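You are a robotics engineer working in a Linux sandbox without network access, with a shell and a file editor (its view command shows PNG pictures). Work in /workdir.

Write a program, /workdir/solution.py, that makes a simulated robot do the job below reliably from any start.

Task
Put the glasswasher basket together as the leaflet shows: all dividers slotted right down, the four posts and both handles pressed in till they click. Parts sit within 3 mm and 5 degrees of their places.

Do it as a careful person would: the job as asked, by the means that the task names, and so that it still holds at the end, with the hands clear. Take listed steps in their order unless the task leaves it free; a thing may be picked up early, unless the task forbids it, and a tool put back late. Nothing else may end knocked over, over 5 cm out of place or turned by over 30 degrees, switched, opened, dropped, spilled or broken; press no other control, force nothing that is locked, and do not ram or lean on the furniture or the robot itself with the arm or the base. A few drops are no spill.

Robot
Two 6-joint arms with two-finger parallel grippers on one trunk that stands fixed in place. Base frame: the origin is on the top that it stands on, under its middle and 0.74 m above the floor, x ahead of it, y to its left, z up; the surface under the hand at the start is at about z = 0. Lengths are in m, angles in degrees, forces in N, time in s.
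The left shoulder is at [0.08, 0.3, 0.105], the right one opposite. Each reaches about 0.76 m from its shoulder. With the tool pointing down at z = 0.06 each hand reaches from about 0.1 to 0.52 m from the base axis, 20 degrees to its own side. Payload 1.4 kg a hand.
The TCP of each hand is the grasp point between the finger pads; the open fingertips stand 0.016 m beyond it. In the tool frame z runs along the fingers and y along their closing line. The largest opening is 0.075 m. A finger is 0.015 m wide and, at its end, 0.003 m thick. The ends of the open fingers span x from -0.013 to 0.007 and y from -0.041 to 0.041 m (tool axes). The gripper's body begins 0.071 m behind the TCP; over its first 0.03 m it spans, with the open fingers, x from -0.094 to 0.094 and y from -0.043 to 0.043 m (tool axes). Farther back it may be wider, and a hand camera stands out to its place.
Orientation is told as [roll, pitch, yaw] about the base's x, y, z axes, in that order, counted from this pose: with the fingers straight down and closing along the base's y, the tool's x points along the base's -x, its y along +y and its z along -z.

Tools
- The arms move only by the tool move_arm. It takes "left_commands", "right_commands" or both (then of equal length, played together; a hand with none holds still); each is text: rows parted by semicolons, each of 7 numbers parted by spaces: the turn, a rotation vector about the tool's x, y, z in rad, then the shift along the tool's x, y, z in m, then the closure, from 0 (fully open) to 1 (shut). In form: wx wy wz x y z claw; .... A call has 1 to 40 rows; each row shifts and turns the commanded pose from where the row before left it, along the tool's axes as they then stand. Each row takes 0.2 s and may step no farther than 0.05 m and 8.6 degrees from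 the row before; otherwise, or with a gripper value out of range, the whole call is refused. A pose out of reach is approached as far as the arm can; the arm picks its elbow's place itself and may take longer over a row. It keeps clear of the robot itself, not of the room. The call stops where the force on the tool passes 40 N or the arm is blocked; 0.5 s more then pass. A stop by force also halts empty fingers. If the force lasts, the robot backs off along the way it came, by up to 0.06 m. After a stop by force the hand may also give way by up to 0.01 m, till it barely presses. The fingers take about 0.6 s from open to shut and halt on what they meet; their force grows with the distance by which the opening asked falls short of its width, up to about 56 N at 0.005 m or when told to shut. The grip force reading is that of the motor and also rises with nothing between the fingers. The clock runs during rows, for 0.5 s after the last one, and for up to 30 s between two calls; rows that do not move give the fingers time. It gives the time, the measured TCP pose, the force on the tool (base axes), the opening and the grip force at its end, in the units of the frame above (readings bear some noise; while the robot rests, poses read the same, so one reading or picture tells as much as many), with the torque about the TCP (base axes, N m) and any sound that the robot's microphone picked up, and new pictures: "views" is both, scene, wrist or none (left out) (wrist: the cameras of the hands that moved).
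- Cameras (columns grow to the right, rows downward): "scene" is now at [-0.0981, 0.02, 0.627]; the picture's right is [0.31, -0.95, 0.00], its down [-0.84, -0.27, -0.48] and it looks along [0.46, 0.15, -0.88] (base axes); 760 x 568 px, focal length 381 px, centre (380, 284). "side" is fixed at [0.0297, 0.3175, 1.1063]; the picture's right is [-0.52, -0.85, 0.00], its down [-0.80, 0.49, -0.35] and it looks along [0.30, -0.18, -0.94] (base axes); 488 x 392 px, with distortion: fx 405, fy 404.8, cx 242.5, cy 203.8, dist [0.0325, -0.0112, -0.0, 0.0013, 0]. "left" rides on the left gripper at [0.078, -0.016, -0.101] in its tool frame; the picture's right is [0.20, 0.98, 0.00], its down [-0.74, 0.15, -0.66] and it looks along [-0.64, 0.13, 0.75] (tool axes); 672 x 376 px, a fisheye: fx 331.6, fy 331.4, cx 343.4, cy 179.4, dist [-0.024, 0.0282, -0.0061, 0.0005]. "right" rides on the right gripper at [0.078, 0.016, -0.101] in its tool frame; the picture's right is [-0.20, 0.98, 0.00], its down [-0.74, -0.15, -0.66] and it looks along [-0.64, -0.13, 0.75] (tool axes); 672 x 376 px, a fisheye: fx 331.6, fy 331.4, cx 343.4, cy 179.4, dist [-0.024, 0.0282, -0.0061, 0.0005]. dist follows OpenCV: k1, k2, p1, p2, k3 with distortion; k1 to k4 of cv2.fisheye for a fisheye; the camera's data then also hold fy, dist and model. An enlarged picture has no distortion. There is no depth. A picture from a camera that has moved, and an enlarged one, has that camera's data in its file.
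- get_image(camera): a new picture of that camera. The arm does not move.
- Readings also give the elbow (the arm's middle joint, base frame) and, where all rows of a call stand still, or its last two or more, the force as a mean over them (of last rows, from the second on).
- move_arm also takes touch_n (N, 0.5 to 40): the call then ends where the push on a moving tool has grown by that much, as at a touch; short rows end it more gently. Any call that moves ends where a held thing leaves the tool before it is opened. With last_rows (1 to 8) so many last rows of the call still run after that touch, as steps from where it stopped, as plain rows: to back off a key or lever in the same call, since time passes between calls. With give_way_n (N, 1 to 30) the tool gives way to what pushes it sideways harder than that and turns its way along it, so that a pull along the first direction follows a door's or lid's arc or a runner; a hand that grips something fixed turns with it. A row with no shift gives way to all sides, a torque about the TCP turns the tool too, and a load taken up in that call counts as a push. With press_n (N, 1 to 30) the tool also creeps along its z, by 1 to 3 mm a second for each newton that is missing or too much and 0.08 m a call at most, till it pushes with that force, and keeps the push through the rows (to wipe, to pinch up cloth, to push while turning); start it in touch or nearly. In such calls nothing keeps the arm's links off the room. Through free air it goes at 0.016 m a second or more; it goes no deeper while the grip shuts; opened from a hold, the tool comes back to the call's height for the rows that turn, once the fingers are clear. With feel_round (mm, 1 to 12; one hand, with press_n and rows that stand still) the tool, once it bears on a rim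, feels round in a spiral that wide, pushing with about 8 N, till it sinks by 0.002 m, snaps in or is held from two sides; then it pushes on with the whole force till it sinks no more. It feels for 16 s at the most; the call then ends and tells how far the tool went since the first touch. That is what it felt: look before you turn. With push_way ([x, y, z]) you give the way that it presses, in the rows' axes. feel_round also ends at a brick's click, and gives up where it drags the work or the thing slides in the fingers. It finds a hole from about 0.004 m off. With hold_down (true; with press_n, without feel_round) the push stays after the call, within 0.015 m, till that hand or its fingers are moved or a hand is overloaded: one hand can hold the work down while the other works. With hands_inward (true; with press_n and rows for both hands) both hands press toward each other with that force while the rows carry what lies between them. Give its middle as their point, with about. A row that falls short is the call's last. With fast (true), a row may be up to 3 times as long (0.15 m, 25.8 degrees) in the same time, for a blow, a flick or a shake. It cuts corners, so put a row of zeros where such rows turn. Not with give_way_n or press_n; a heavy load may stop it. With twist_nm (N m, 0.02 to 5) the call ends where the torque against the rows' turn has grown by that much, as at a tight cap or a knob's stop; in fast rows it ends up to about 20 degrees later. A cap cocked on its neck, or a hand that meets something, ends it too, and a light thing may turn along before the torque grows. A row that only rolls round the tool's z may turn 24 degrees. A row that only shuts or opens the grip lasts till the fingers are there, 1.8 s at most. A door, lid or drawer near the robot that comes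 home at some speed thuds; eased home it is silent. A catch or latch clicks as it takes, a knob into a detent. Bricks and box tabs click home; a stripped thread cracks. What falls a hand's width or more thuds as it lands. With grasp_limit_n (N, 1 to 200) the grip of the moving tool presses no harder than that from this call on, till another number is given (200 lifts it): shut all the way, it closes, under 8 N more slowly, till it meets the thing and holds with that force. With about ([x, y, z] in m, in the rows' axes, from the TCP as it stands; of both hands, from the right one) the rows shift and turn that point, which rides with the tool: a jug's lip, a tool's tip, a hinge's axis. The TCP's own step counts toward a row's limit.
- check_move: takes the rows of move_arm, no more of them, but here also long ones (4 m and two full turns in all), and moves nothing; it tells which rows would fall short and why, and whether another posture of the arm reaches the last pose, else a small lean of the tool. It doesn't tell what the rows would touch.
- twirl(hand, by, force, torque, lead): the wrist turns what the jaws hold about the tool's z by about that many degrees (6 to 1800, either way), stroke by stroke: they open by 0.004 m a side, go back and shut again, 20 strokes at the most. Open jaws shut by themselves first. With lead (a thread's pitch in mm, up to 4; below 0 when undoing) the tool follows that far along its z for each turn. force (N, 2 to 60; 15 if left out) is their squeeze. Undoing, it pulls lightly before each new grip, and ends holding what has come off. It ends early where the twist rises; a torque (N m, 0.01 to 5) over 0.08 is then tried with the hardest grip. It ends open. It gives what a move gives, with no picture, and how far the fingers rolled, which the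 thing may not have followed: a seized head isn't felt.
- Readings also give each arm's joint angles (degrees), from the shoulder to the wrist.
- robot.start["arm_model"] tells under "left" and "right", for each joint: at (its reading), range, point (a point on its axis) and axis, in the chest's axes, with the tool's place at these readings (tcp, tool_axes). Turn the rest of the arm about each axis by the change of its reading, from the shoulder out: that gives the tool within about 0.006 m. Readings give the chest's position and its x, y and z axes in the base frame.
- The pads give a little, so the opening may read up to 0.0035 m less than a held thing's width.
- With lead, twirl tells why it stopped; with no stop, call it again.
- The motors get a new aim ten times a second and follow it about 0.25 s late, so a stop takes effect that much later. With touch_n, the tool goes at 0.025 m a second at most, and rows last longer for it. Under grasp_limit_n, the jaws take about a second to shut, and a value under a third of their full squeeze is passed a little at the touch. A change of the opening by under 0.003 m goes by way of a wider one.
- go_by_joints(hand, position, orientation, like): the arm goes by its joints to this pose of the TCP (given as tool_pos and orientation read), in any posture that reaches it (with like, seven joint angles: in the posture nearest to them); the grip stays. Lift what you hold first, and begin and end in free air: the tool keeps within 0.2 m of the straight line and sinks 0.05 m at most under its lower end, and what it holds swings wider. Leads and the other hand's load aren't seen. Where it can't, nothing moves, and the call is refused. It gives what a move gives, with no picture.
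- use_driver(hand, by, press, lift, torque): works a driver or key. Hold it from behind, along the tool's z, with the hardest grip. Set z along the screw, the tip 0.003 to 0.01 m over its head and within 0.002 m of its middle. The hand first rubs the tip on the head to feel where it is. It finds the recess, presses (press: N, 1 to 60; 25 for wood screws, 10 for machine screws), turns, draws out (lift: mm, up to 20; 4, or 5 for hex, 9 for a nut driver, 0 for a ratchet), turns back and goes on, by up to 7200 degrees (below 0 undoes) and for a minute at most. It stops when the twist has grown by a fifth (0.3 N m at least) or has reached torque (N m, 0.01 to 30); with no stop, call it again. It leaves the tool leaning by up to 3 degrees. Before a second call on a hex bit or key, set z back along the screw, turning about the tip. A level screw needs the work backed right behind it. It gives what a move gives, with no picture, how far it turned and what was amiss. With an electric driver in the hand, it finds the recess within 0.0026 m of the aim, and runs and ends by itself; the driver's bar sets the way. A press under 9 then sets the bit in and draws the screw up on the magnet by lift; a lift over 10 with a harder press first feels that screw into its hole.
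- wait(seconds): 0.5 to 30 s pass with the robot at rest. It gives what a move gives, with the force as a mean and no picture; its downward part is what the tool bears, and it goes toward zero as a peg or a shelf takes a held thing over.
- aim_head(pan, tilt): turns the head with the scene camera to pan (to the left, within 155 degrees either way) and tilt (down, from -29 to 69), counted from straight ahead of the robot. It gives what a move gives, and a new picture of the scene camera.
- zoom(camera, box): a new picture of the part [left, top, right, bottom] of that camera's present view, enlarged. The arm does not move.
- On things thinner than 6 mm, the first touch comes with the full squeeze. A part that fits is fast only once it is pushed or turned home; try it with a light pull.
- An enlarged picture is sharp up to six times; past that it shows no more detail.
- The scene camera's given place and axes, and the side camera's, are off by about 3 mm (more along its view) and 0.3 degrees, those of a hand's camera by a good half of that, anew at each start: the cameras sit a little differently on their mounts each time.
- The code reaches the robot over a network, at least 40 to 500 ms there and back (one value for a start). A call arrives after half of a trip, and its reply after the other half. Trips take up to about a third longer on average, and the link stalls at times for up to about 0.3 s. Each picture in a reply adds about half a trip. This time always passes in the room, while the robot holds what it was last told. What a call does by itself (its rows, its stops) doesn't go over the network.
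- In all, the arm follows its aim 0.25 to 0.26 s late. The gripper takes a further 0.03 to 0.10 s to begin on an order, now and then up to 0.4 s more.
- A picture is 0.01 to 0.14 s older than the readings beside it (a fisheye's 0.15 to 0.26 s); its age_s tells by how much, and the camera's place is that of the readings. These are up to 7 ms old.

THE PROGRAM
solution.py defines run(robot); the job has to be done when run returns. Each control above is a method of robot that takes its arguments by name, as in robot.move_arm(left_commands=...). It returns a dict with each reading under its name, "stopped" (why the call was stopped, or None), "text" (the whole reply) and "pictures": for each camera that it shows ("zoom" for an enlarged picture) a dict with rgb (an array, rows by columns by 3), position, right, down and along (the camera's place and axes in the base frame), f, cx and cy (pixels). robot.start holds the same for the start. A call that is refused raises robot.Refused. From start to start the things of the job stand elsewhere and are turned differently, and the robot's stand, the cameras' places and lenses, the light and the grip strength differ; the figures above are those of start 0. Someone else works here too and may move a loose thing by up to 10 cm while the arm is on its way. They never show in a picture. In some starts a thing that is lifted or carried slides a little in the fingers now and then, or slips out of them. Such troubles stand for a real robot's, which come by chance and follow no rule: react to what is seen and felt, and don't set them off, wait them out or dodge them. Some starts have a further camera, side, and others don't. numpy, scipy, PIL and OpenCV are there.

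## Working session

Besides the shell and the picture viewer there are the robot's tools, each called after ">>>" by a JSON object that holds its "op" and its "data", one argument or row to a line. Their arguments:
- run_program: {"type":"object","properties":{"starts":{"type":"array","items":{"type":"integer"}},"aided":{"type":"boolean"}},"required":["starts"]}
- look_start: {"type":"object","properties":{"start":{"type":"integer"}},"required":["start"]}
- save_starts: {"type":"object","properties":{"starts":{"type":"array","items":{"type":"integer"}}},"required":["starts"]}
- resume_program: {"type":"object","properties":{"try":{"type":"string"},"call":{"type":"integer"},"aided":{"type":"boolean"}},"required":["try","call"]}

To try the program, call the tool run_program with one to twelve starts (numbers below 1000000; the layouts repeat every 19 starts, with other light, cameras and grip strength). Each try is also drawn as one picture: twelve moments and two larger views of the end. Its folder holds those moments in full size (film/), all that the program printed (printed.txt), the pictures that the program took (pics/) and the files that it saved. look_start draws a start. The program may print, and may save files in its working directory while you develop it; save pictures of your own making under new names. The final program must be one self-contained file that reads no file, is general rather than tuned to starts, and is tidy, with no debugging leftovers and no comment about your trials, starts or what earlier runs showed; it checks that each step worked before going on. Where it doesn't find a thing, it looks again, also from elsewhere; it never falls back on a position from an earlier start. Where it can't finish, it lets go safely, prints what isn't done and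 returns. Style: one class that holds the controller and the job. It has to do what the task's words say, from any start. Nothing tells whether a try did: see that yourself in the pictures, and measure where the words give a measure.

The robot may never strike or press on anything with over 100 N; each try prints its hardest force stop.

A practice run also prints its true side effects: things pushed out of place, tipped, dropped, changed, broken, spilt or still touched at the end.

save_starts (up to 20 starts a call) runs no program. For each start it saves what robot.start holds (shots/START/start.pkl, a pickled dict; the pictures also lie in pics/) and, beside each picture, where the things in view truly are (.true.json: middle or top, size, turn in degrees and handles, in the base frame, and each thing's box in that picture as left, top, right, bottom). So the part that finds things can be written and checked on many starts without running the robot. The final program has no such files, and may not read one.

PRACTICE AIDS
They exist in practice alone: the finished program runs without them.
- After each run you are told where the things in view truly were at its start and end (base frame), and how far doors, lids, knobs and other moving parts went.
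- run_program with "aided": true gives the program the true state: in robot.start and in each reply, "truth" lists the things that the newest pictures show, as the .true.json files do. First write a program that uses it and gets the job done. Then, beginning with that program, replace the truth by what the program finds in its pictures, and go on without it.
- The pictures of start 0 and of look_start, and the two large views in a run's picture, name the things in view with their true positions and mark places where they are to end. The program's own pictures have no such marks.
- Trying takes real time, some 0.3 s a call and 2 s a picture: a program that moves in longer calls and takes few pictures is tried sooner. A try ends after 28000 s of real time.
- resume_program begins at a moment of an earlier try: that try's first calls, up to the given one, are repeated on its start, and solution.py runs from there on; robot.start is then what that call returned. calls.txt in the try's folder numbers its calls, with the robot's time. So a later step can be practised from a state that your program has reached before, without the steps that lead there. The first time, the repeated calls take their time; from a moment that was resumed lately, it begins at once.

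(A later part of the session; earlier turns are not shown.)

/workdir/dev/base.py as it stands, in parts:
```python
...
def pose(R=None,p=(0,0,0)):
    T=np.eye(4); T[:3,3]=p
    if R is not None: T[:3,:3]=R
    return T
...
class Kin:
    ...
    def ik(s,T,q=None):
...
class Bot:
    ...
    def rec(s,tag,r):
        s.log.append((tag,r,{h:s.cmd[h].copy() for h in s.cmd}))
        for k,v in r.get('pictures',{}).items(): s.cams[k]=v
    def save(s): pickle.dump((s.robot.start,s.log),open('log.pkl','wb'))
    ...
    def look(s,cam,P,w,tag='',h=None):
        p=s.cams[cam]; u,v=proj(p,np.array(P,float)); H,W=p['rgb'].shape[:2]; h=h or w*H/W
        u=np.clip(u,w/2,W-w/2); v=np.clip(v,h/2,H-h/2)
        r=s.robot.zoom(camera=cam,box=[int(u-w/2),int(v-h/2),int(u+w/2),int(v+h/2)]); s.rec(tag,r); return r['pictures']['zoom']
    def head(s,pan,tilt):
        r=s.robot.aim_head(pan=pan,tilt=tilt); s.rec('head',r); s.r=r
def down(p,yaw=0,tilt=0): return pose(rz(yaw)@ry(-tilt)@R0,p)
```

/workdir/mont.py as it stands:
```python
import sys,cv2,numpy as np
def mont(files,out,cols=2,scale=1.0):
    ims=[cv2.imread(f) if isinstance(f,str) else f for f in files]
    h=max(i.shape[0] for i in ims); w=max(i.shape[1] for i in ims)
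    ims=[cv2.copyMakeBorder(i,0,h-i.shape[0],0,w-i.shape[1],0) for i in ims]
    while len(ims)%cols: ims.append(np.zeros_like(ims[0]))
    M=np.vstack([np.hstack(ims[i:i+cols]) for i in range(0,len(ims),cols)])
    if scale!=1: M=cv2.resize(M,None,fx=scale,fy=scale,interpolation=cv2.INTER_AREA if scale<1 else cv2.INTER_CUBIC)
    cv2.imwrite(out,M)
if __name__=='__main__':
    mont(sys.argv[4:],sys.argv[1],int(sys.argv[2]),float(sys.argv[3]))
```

>>> {"op": "run_program", "data": {
  "starts": [17]
}}

```text
start 17: the program ran to its end; ended at 133 s after 75 calls; force stops 0; side effects: none; picture: runs/007_start17/film.png
truly, at the start (base frame, m): glasswasher basket middle [0.287, 0.052, 0.036], turned -92.0 degrees; long divider middle [0.396, 0.392, 0.034], turned 2.0 degrees; long divider middle [0.398, 0.342, 0.034], turned 2.0 degrees; cross divider middle [0.327, -0.208, 0.034], turned -90.0 degrees; cross divider middle [0.327, -0.253, 0.034], turned -90.0 degrees; cross divider middle [0.327, -0.298, 0.034], turned -90.0 degrees; cross divider middle [0.327, -0.343, 0.034], turned -90.0 degrees; stacking post middle [0.51, -0.208, 0.052], turned -90.0 degrees; stacking post middle [0.51, -0.253, 0.052], turned -90.0 degrees; stacking post middle [0.51, -0.298, 0.052], turned -90.0 degrees; stacking post middle [0.51, -0.343, 0.052], turned -90.0 degrees; basket handle middle [0.309, 0.459, 0.039], turned -88.0 degrees; basket handle middle [0.479, 0.465, 0.039], turned -88.0 degrees; basket post pan middle [0.37, -0.275, 0.012], turned -90.0 degrees; basket handle pan middle [0.395, 0.407, 0.012], turned -88.0 degrees; glasswasher basket leaflet middle [0.624, 0.061, 0.133], turned -88.0 degrees
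truly, at the end (base frame, m): glasswasher basket middle [0.287, 0.052, 0.036], turned -92.0 degrees; long divider middle [0.397, 0.383, 0.034], turned 3.0 degrees; long divider middle [0.397, 0.289, 0.012], turned 3.0 degrees; cross divider middle [0.324, -0.203, 0.054], turned -90.0 degrees; cross divider middle [0.327, -0.252, 0.034], turned -90.0 degrees; cross divider middle [0.327, -0.297, 0.034], turned -90.0 degrees; cross divider middle [0.327, -0.342, 0.034], turned -90.0 degrees; stacking post middle [0.541, -0.252, 0.014], turned -178.0 degrees; stacking post middle [0.51, -0.252, 0.052], turned -90.0 degrees; stacking post middle [0.51, -0.297, 0.052], turned -90.0 degrees; stacking post middle [0.51, -0.342, 0.052], turned -90.0 degrees; basket handle middle [0.314, 0.493, 0.021], turned 99.0 degrees; basket handle middle [0.479, 0.459, 0.039], turned -87.0 degrees; basket post pan middle [0.37, -0.275, 0.012], turned -90.0 degrees; basket handle pan middle [0.396, 0.4, 0.012], turned -87.0 degrees
 4.3  4.7] [ 1.2 -0.6  0.2] F [0.0, 0.0, 2.5] w 0.0132 [-33.3, -1.3, 0.0, 116.1, 48.4, 82.3, -26.8] 
lift left 79.3 err [-3.3  0.9 -3.7] [0.4 0.5 0.3] F [-2.7, -2.5, -4.6] w 0.0132 [-33.1, -1.1, 0.0, 94.8, 70.9, 82.2, -26.6] 
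show left 83.1 err [-1.1  1.5 -0.7] [ 0.  -0.4  0.7] F [-2.6, 2.6, -3.4] w 0.0132 [51.1, 3.1, 0.0, 86.2, 74.6, 78.1, -36.5] 
other right 86.8 err [-0.8 -0.4  1.3] [ 0.4  0.5 -0.2] F [0.1, -0.8, 1.4] w 0.0376 [98.0, -41.4, 0.0, 121.5, 67.4, 130.3, 46.2] 
park right 89.5 err [-0.1  0.  -2.1] [ 0.1 -0.1 -0.1] F [-1.2, 2.5, -4.1] w 0.0376 [-0.2, -42.7, 0.0, 115.7, 76.9, 89.9, 0.0] 
back left 93.2 err [-4.2 -4.2 -0.9] [-0.6  0.2 -1. ] F [1.5, 0.4, 0.5] w 0.0132 [-33.0, -1.5, 0.0, 94.5, 72.0, 81.1, -27.4] 
put left 95.9 err [-2.3 -1.8 17.2] [ 0.1 -0.7 -0.7] F [1.9, 1.2, 14.2] w 0.0132 [-33.2, -2.3, 0.0, 113.6, 52.6, 81.1, -27.3] 
open left 97.3 err [-2.5  1.2  6.9] [ 0.8 -0.4 -0.4] F [0.5, 0.3, 3.1] w 0.0411 [-33.2, -1.9, 0.0, 115.6, 49.9, 81.9, -27.3] 
park left 100.3 err [1.5 1.1 2.2] [-0.3 -0.7 -0.1] F [1.7, 3.7, 0.9] w 0.0411 [-1.1, -42.5, 0.0, 114.8, 77.0, 89.2, -0.9] 
above right 103.5 err [-0.9 -1.2  3.5] [ 0.3 -0.9  0.2] F [-4.8, -1.1, -2.2] w 0.0456 [13.1, 22.2, 0.0, 72.4, 53.6, 96.3, 12.5] 
at right 106.0 err [-0.6 -0.5  6.9] [ 0.3 -0.6  0.1] F [-0.3, 0.1, 2.0] w 0.0456 [13.2, 22.3, 0.0, 89.5, 36.6, 96.3, 12.6] 
grip right 107.6 err [-1.2 -0.3  5.4] [ 0.3 -0.5  0. ] F [-1.8, -0.6, 0.7] w 0.0188 [13.3, 22.4, 0.0, 89.8, 36.4, 96.4, 12.7] 
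lift right 111.0 err [-1.8 -0.6  1.6] [ 0.3 -0.5  0.1] F [-4.7, -1.5, -3.1] w 0.0188 [13.2, 23.3, 0.0, 66.4, 58.8, 96.4, 12.7] 
show right 114.5 err [ 2.6  0.3 -3.2] [-0.3  0.  -0.9] F [1.3, 0.8, 0.0] w 0.0187 [47.1, -3.0, 0.0, 94.7, 65.4, 70.6, -38.1] 
other left 118.2 err [-3.   2.3  1.1] [-0.2  0.3  0. ] F [0.7, 1.0, 0.2] w 0.0411 [99.1, -41.4, 0.0, 121.3, 68.5, 130.8, 47.3] 
park left 120.9 err [-2.5  1.2 -2.5] [ 0.1 -0.3 -0.5] F [-2.3, 2.3, -4.9] w 0.0411 [-0.8, -43.4, 0.0, 116.1, 77.1, 89.4, -1.2] 
back right 124.3 err [-3.   3.   1.7] [ 0.3 -0.6  0.8] F [-8.6, -2.1, -5.3] w 0.0187 [13.7, 23.1, 0.0, 66.7, 58.6, 96.2, 12.4] 
put right 127.0 err [-3.6  1.8 18.7] [ 0.3 -0.6  0.6] F [1.6, 1.3, 10.7] w 0.0187 [13.5, 21.4, 0.0, 87.8, 39.2, 96.2, 12.4] 
open right 128.8 err [-4.4  1.9 19.8] [ 0.4 -0.6  0.8] F [0.1, 0.6, 0.2] w 0.0444 [13.6, 21.2, 0.0, 87.7, 39.5, 96.1, 12.4] 
park right 132.6 err [ 2.8 -0.4  1.9] [-0.1 -0.7 -0.4] F [1.4, 0.1, 2.3] w 0.0444 [0.0, -42.3, 0.0, 114.8, 76.8, 90.2, 0.3]
```

```bash
cd /workdir; R=$(ls -d runs/*|tail -1); ls $R/pics/*.png | xargs -n1 basename | tr '\n' ' '; head -22 $R/printed.txt | cut -c1-150
```

```text
000_left.png 000_right.png 000_scene.png 000_side.png 004_scene.png 006_zoom.png 010_zoom.png 012_left.png 014_zoom.png 015_zoom.png 016_zoom.png 017_zoom.png 018_zoom.png 019_right.png 020_zoom.png 030_zoom.png 033_zoom.png 036_right.png 037_zoom.png 038_zoom.png 039_zoom.png 040_zoom.png 042_zoom.png 043_left.png 044_zoom.png 054_zoom.png 057_zoom.png 060_left.png 061_zoom.png 062_zoom.png 063_zoom.png 064_right.png 066_zoom.png 075_zoom.png 079_zoom.png 081_right.png 083_zoom.png 084_zoom.png 085_zoom.png 086_left.png 087_zoom.png park left 2.7 err [ 3.3 -0.2  3.5] [-0.1 -0.7  0. ] F [0.2, -2.5, 2.2] w 0.0751 [0.0, -42.0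, 0.0, 114.4, 76.9, 90.0, 0.1] 
park right 5.4 err [2.5 0.5 2.8] [ 0.3 -0.7 -0. ] F [1.4, 3.1, 1.9] w 0.0749 [-0.1, -42.3, 0.0, 114.6, 76.9, 89.8, 0.1] 
above left 9.3 err [-0.  -1.4  2. ] [-0.1 -0.6 -0.9] F [-3.5, -1.0, -1.2] w 0.0381 [-6.5, 7.2, 0.0, 91.9, 62.7, 88.9, -1.9] 
at left 11.8 err [ 0.7 -1.9  5.5] [-0.2 -0.4 -0.7] F [-0.2, -0.3, 2.4] w 0.0381 [-6.4, 8.7, 0.0, 107.7, 45.6, 88.9, -1.6] 
grip left 13.4 err [0.4 1.7 5.5] [ 0.5 -0.4 -0.2] F [-0.1, 0.5, 3.0] w 0.003 [-6.7, 8.7, 0.0, 107.6, 45.6, 89.6, -1.6] 
lift left 16.6 err [-1.1  1.2 -5.7] [ 0.5  0.6 -0.1] F [-1.7, -0.4, -2.2] w 0.003 [-6.6, 8.6, 0.0, 87.4, 67.0, 89.8, -1.4] 
show left 20.3 err [-0.2  2.7 -1.7] [ 0.2 -0.2  0.7] F [-2.3, 2.6, -2.7] w 0.003 [50.9, 3.2, 0.0, 86.2, 74.7, 78.0, -36.8] 
other right 24.8 err [-0.5 -1.2  2. ] [ 0.2  0.4 -0.2] F [1.1, -0.7, 2.0] w 0.0749 [97.6, -41.4, 0.0, 121.2, 67.7, 130.1, 45.9] 
park right 27.5 err [ 0.9 -0.8 -2.1] [-0.1 -0.1 -0.3] F [-0.5, 1.3, -4.0] w 0.0749 [-0.3, -42.6, 0.0, 115.7, 76.8, 90.0, -0.1] 
back left 31.1 err [-4.9 -2.8 -1.4] [-0.3  0.5 -0.9] F [-4.9, -1.7, -4.4] w 0.0022 [-6.3, 7.6, 0.0, 87.5, 67.8, 88.9, -1.7] 
put left 33.9 err [-1.2 -1.4 26.4] [ 0.1 -1.6 -0.8] F [0.1, -1.4, 17.0] w 0.0022 [-6.4, 6.3, 0.0, 105.2, 49.1, 89.0, -1.7] 
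open left 35.2 err [-3.4 -1.7  7. ] [-0.  -0.4 -0.8] F [-1.2, -0.4, 2.0] w 0.0375 [-6.4, 7.7, 0.0, 108.0, 46.3, 89.0, -1.7] 
park left 38.2 err [ 1.8 -0.1  2.6] [-0.2 -0.8 -0. ] F [0.7, 3.1, -0.2] w 0.0375 [-0.3, -42.5, 0.0, 114.7, 77.0, 89.7, -0.2] 
above right 40.4 err [-3.5 -3.1 -1.2] [-0.3  0.4  0.1] F [-0.9, -1.0, -1.0] w 0.0381 [19.6, -3.1, 0.0, 102.8, 65.1, 95.3, 20.1] 
at right 42.9 err [ 0.8 -1.   4.3] [-0.1 -0.4  0. ] F [0.6, -1.7, 1.2] w 0.0381 [19.7, -1.5, 0.0, 118.4, 47.1, 95.4, 20.2] 
grip right 44.5 err [ 0.6 -0.7  3.8] [-0.1 -0.3  0.1] F [-0.3, -0.8, 2.5] w 0.0025 [19.8, -1.4, 0.0, 118.4, 47.1, 95.4, 20.2] 
lift right 47.7 err [-0.2 -1.  -4.8] [-0.3  0.5  0.1] F [-1.6, -1.2, -3.6] w 0.0025 [19.8, -1.9, 0.0, 97.8, 68.9, 95.4, 20.2] 
show right 51.4 err [ 0.4 -2.7 -0.5] [-0.2 -0.3 -0.7] F [-2.9, -3.9, -3.3] w 0.0025 [50.8, 3.3, 0.0, 85.9, 74.9, 78.0, -36.9] 
other left 55.9 err [-0.9  2.   0.7] [-0.2  0.4  0.3] F [1.3, 0.1, 0.7] w 0.0375 [98.1, -41.5, 0.0, 121.6, 67.9, 130.4, 46.5] 
park left 58.6 err [-0.1  0.4 -1.7] [-0.  -0.3 -0.3] F [-0.3, -2.3, -2.3] w 0.0375 [-0.4, -42.9, 0.0, 115.8, 76.9, 89.7, -0.6] 
back right 62.3 err [-2.3  1.5  0.9] [ 0.4 -0.1  0.7] F [2.5, 0.8, 2.5] w 0.0025 [20.1, -2.6, 0.0, 97.3, 69.4, 94.8, 20.1] 
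put right 65.0 err [-0.8  1.4 20.8] [ 0.8 -1.3  0.4] F [0.7, 0.8, 16.1] w 0.0025 [20.1, -3.5, 0.0, 116.1, 50.3, 95.0, 20.3] 
```

```bash
cd /workdir; P=runs/007_start17/pics; python3 mont.py tmp/a.png 3 0.8 $P/006_zoom.png $P/014_zoom.png $P/015_zoom.png $P/016_zoom.png $P/018_zoom.png $P/020_zoom.png;  python3 mont.py tmp/b.png 3 0.8 $P/037_zoom.png $P/038_zoom.png $P/039_zoom.png $P/040_zoom.png $P/042_zoom.png $P/044_zoom.png; python3 mont.py tmp/c.png 3 0.8 $P/062_zoom.png $P/063_zoom.png $P/066_zoom.png $P/084_zoom.png $P/085_zoom.png $P/087_zoom.png
```

```text
(no output)
```

View /workdir/tmp/a.png

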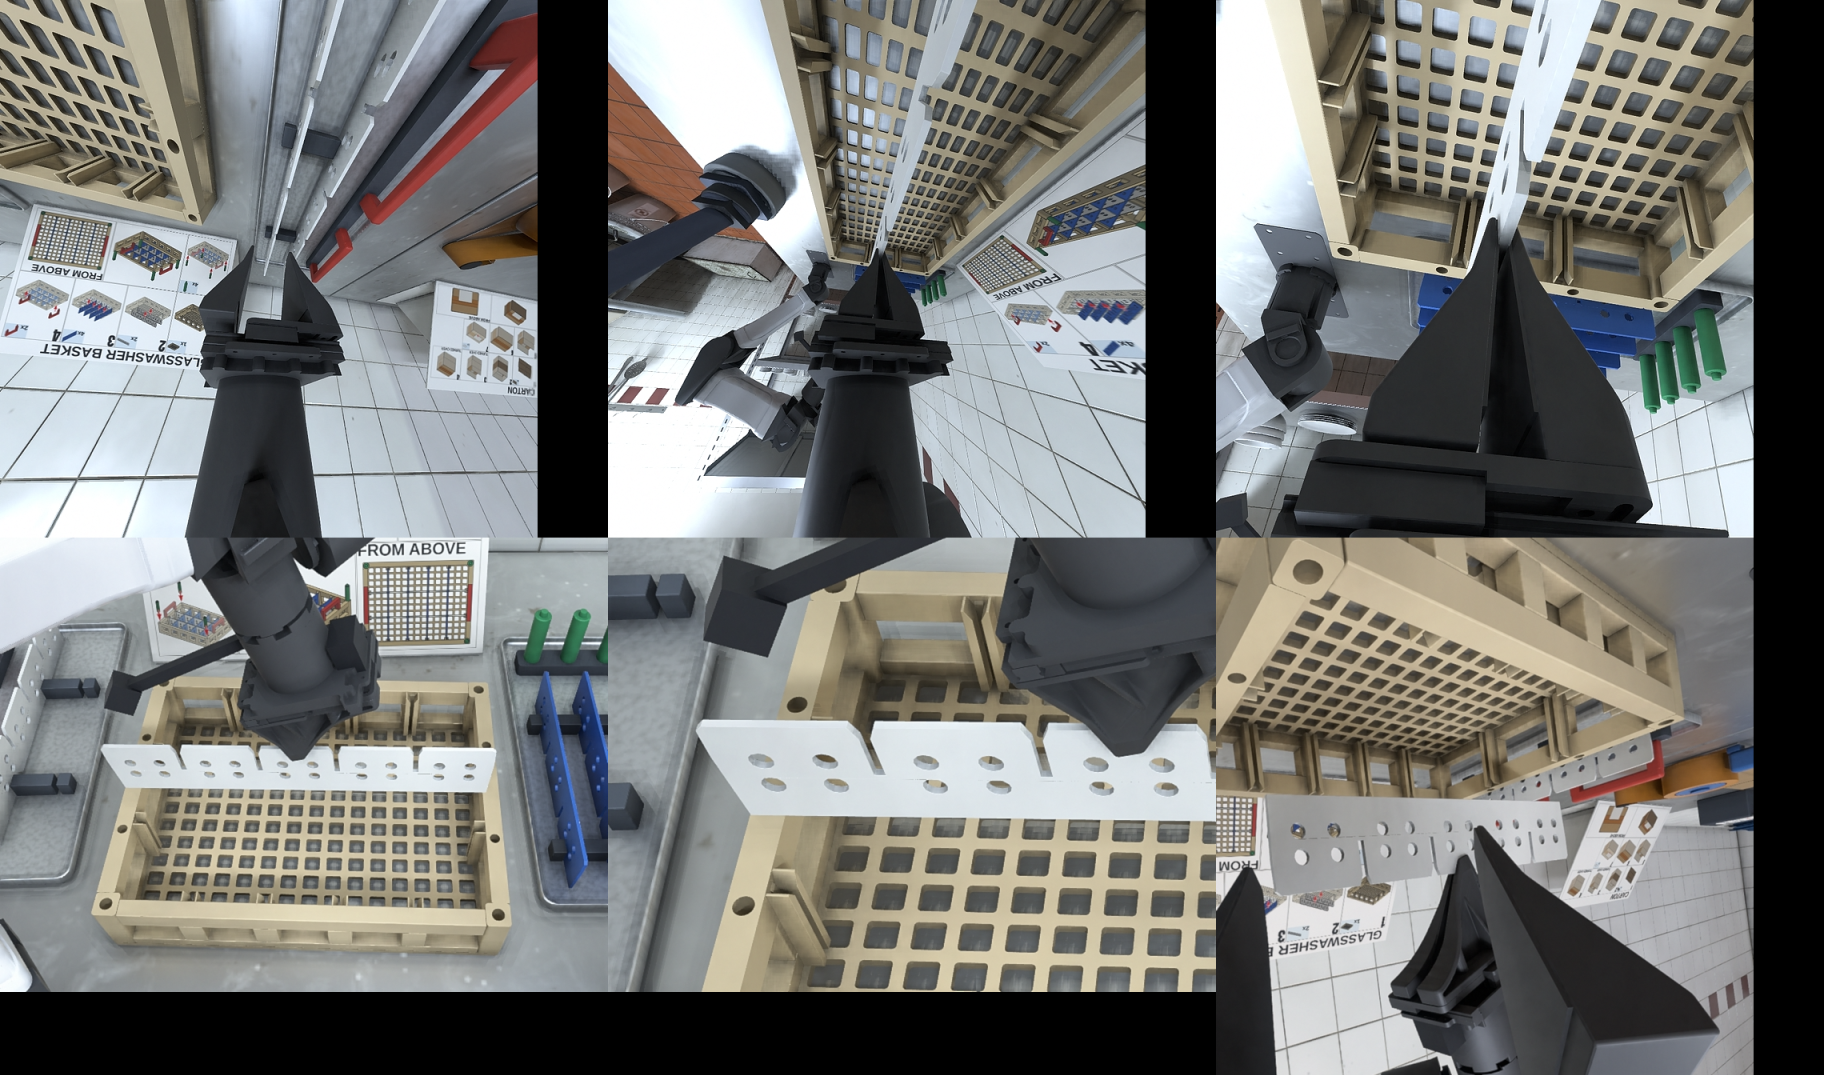

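View /workdir/tmp/b.png

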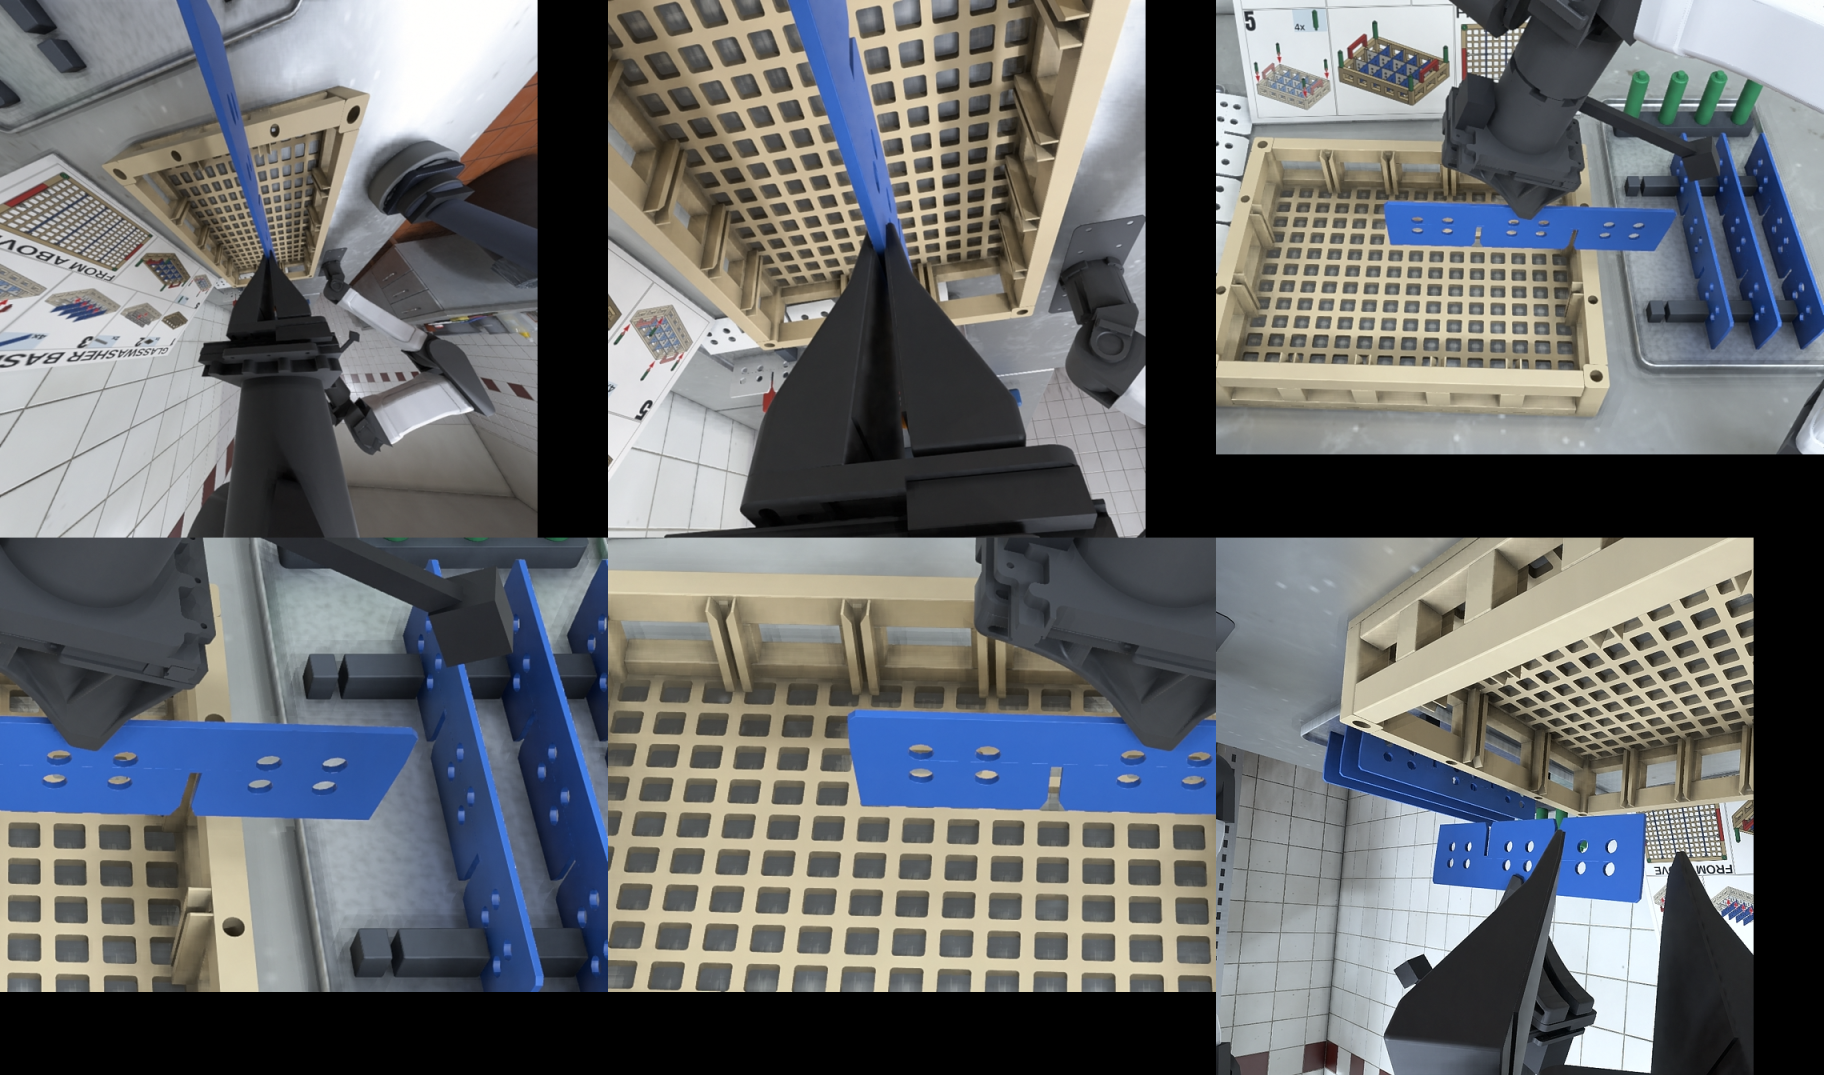

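View /workdir/tmp/c.png

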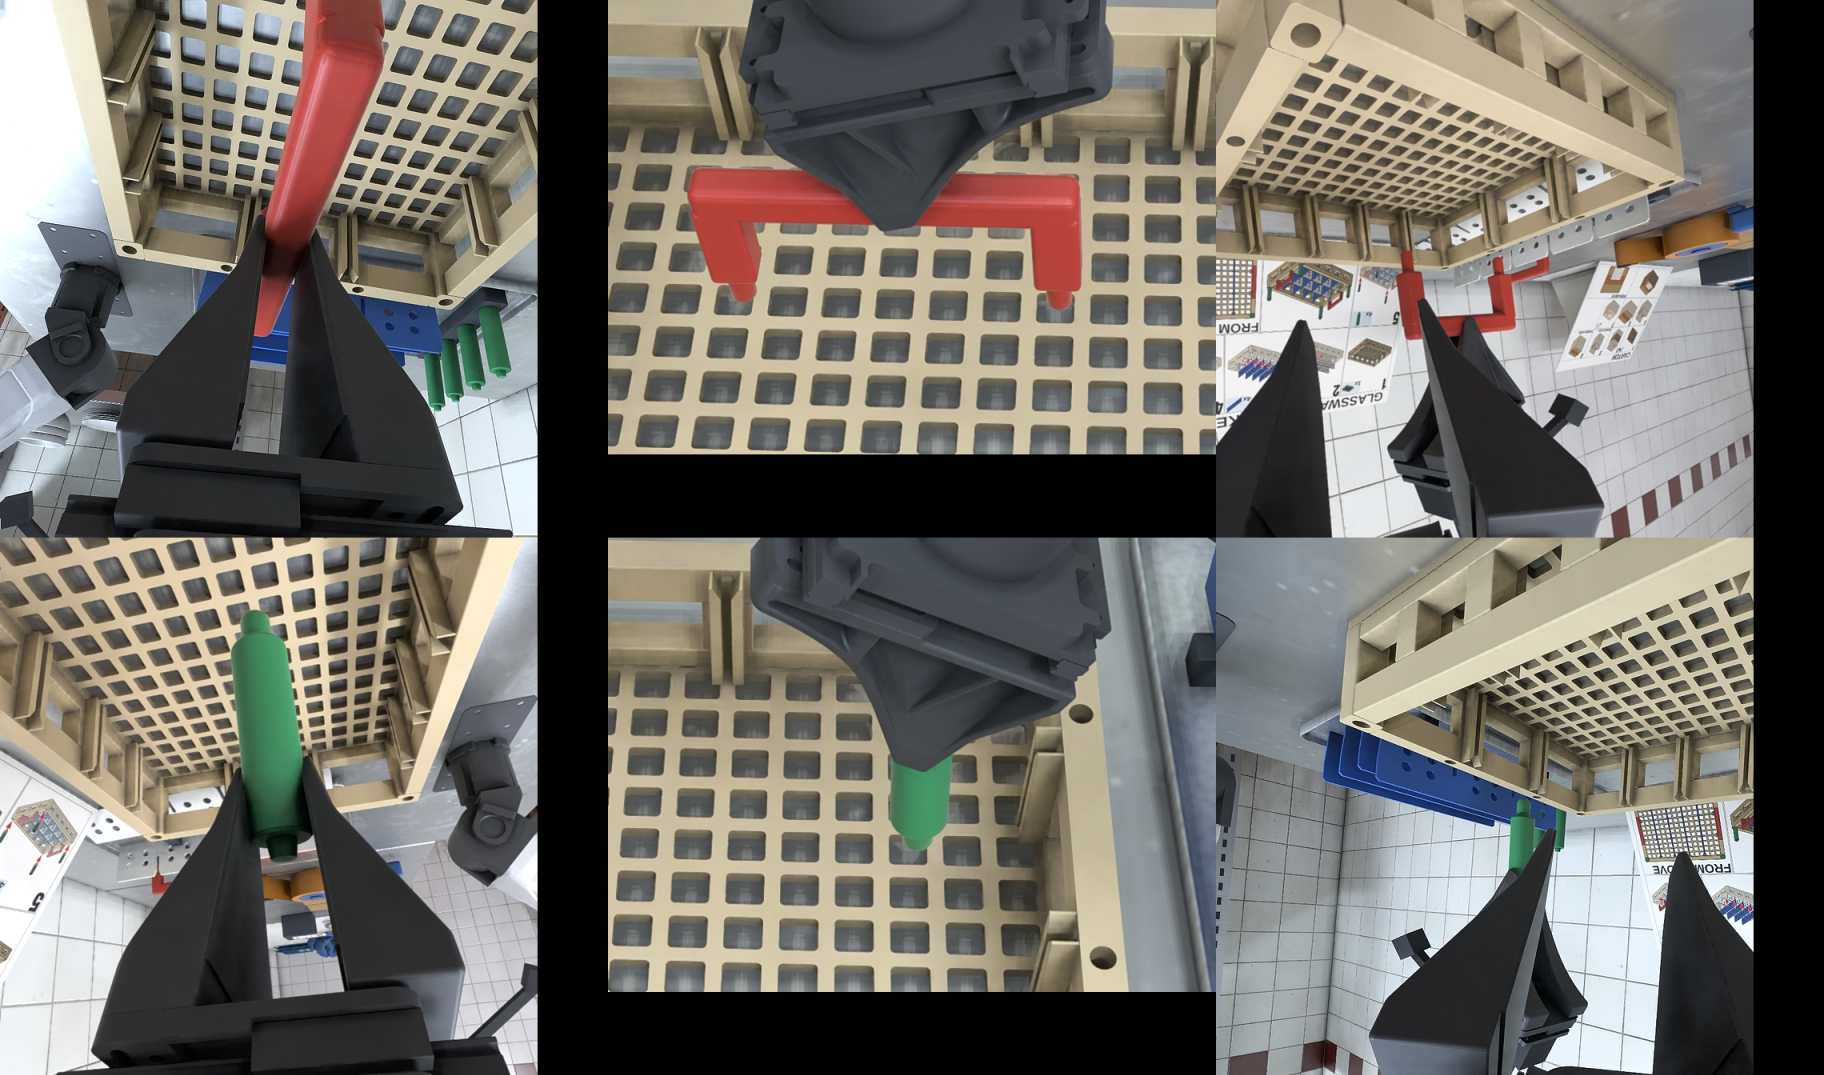

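```bash
cd /workdir
cat > solution.py <<'E'
import sys; sys.path.insert(0,'/workdir/dev')
from base import *
import time
def run(robot):
  b=Bot(robot); t0=time.time(); print('T0',t0)
  tr=[t for t in robot.start['truth'] if t['name']=='glasswasher basket'][0]; c=np.array(tr['centre']); c[2]=0
  def up(T,d): return pose(None,d)@T
  def z(h,box,tag):
      t=time.time(); r=robot.zoom(camera=h,box=box); b.rec(tag,r); print('zoomtime',round(time.time()-t,2))
  def go(*a,**k):
      t=time.time(); b.go(*a,**k); print('movetime',round(time.time()-t,2))
  try:
    for h,s in [('left',1),('right',-1)]:
        go(h,down([0.39,0.3*s,0.17],0,15),down([0.2,0.3*s,0.2],0,30),tag='park')
    b.head(0,55)
    t=time.time(); b.look('scene',c+[0,0,0.04],280,'basket'); print('scenezoom',time.time()-t)
    for h,s in [('left',1),('right',-1)]:
        for P,yaw,tilt in [([0,0.08,0.14],-90,15),([-0.06,0.1,0.14],0,10),([0.03,0.0,0.14],-50,35),([-0.08,0.05,0.12],-50,0),([0,-0.08,0.13],-60,45),([0.0,0.02,0.14],20,20)]:
            T=down(c+np.array(P)*[1,s,1],yaw*s,tilt)
            if b.kin[h].ik(T)[1]>1e-3: continue
            go(h,T,tag='view',hold=1); z(h,[100,0,572,376],'view')
        if s==1:
          T=down(c+[0,0.03,0.14],-70,20); go(h,T,tag='view',hold=1); z(h,[100,0,572,376],'view')
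          for d in [[0.008,0,0],[0,0,0],[0,0.008,0],[0,0,0],[0,0,0.01],[0,0,0]]:
            go(h,up(T,d),tag='small',hold=1); z(h,[100,0,572,376],'small')
        go(h,down([0.2,0.3*s,0.2],0,30),tag='park')
    print('T1',time.time(),time.time()-t0)
  finally: b.save()
E
```

```text
(no output)
```

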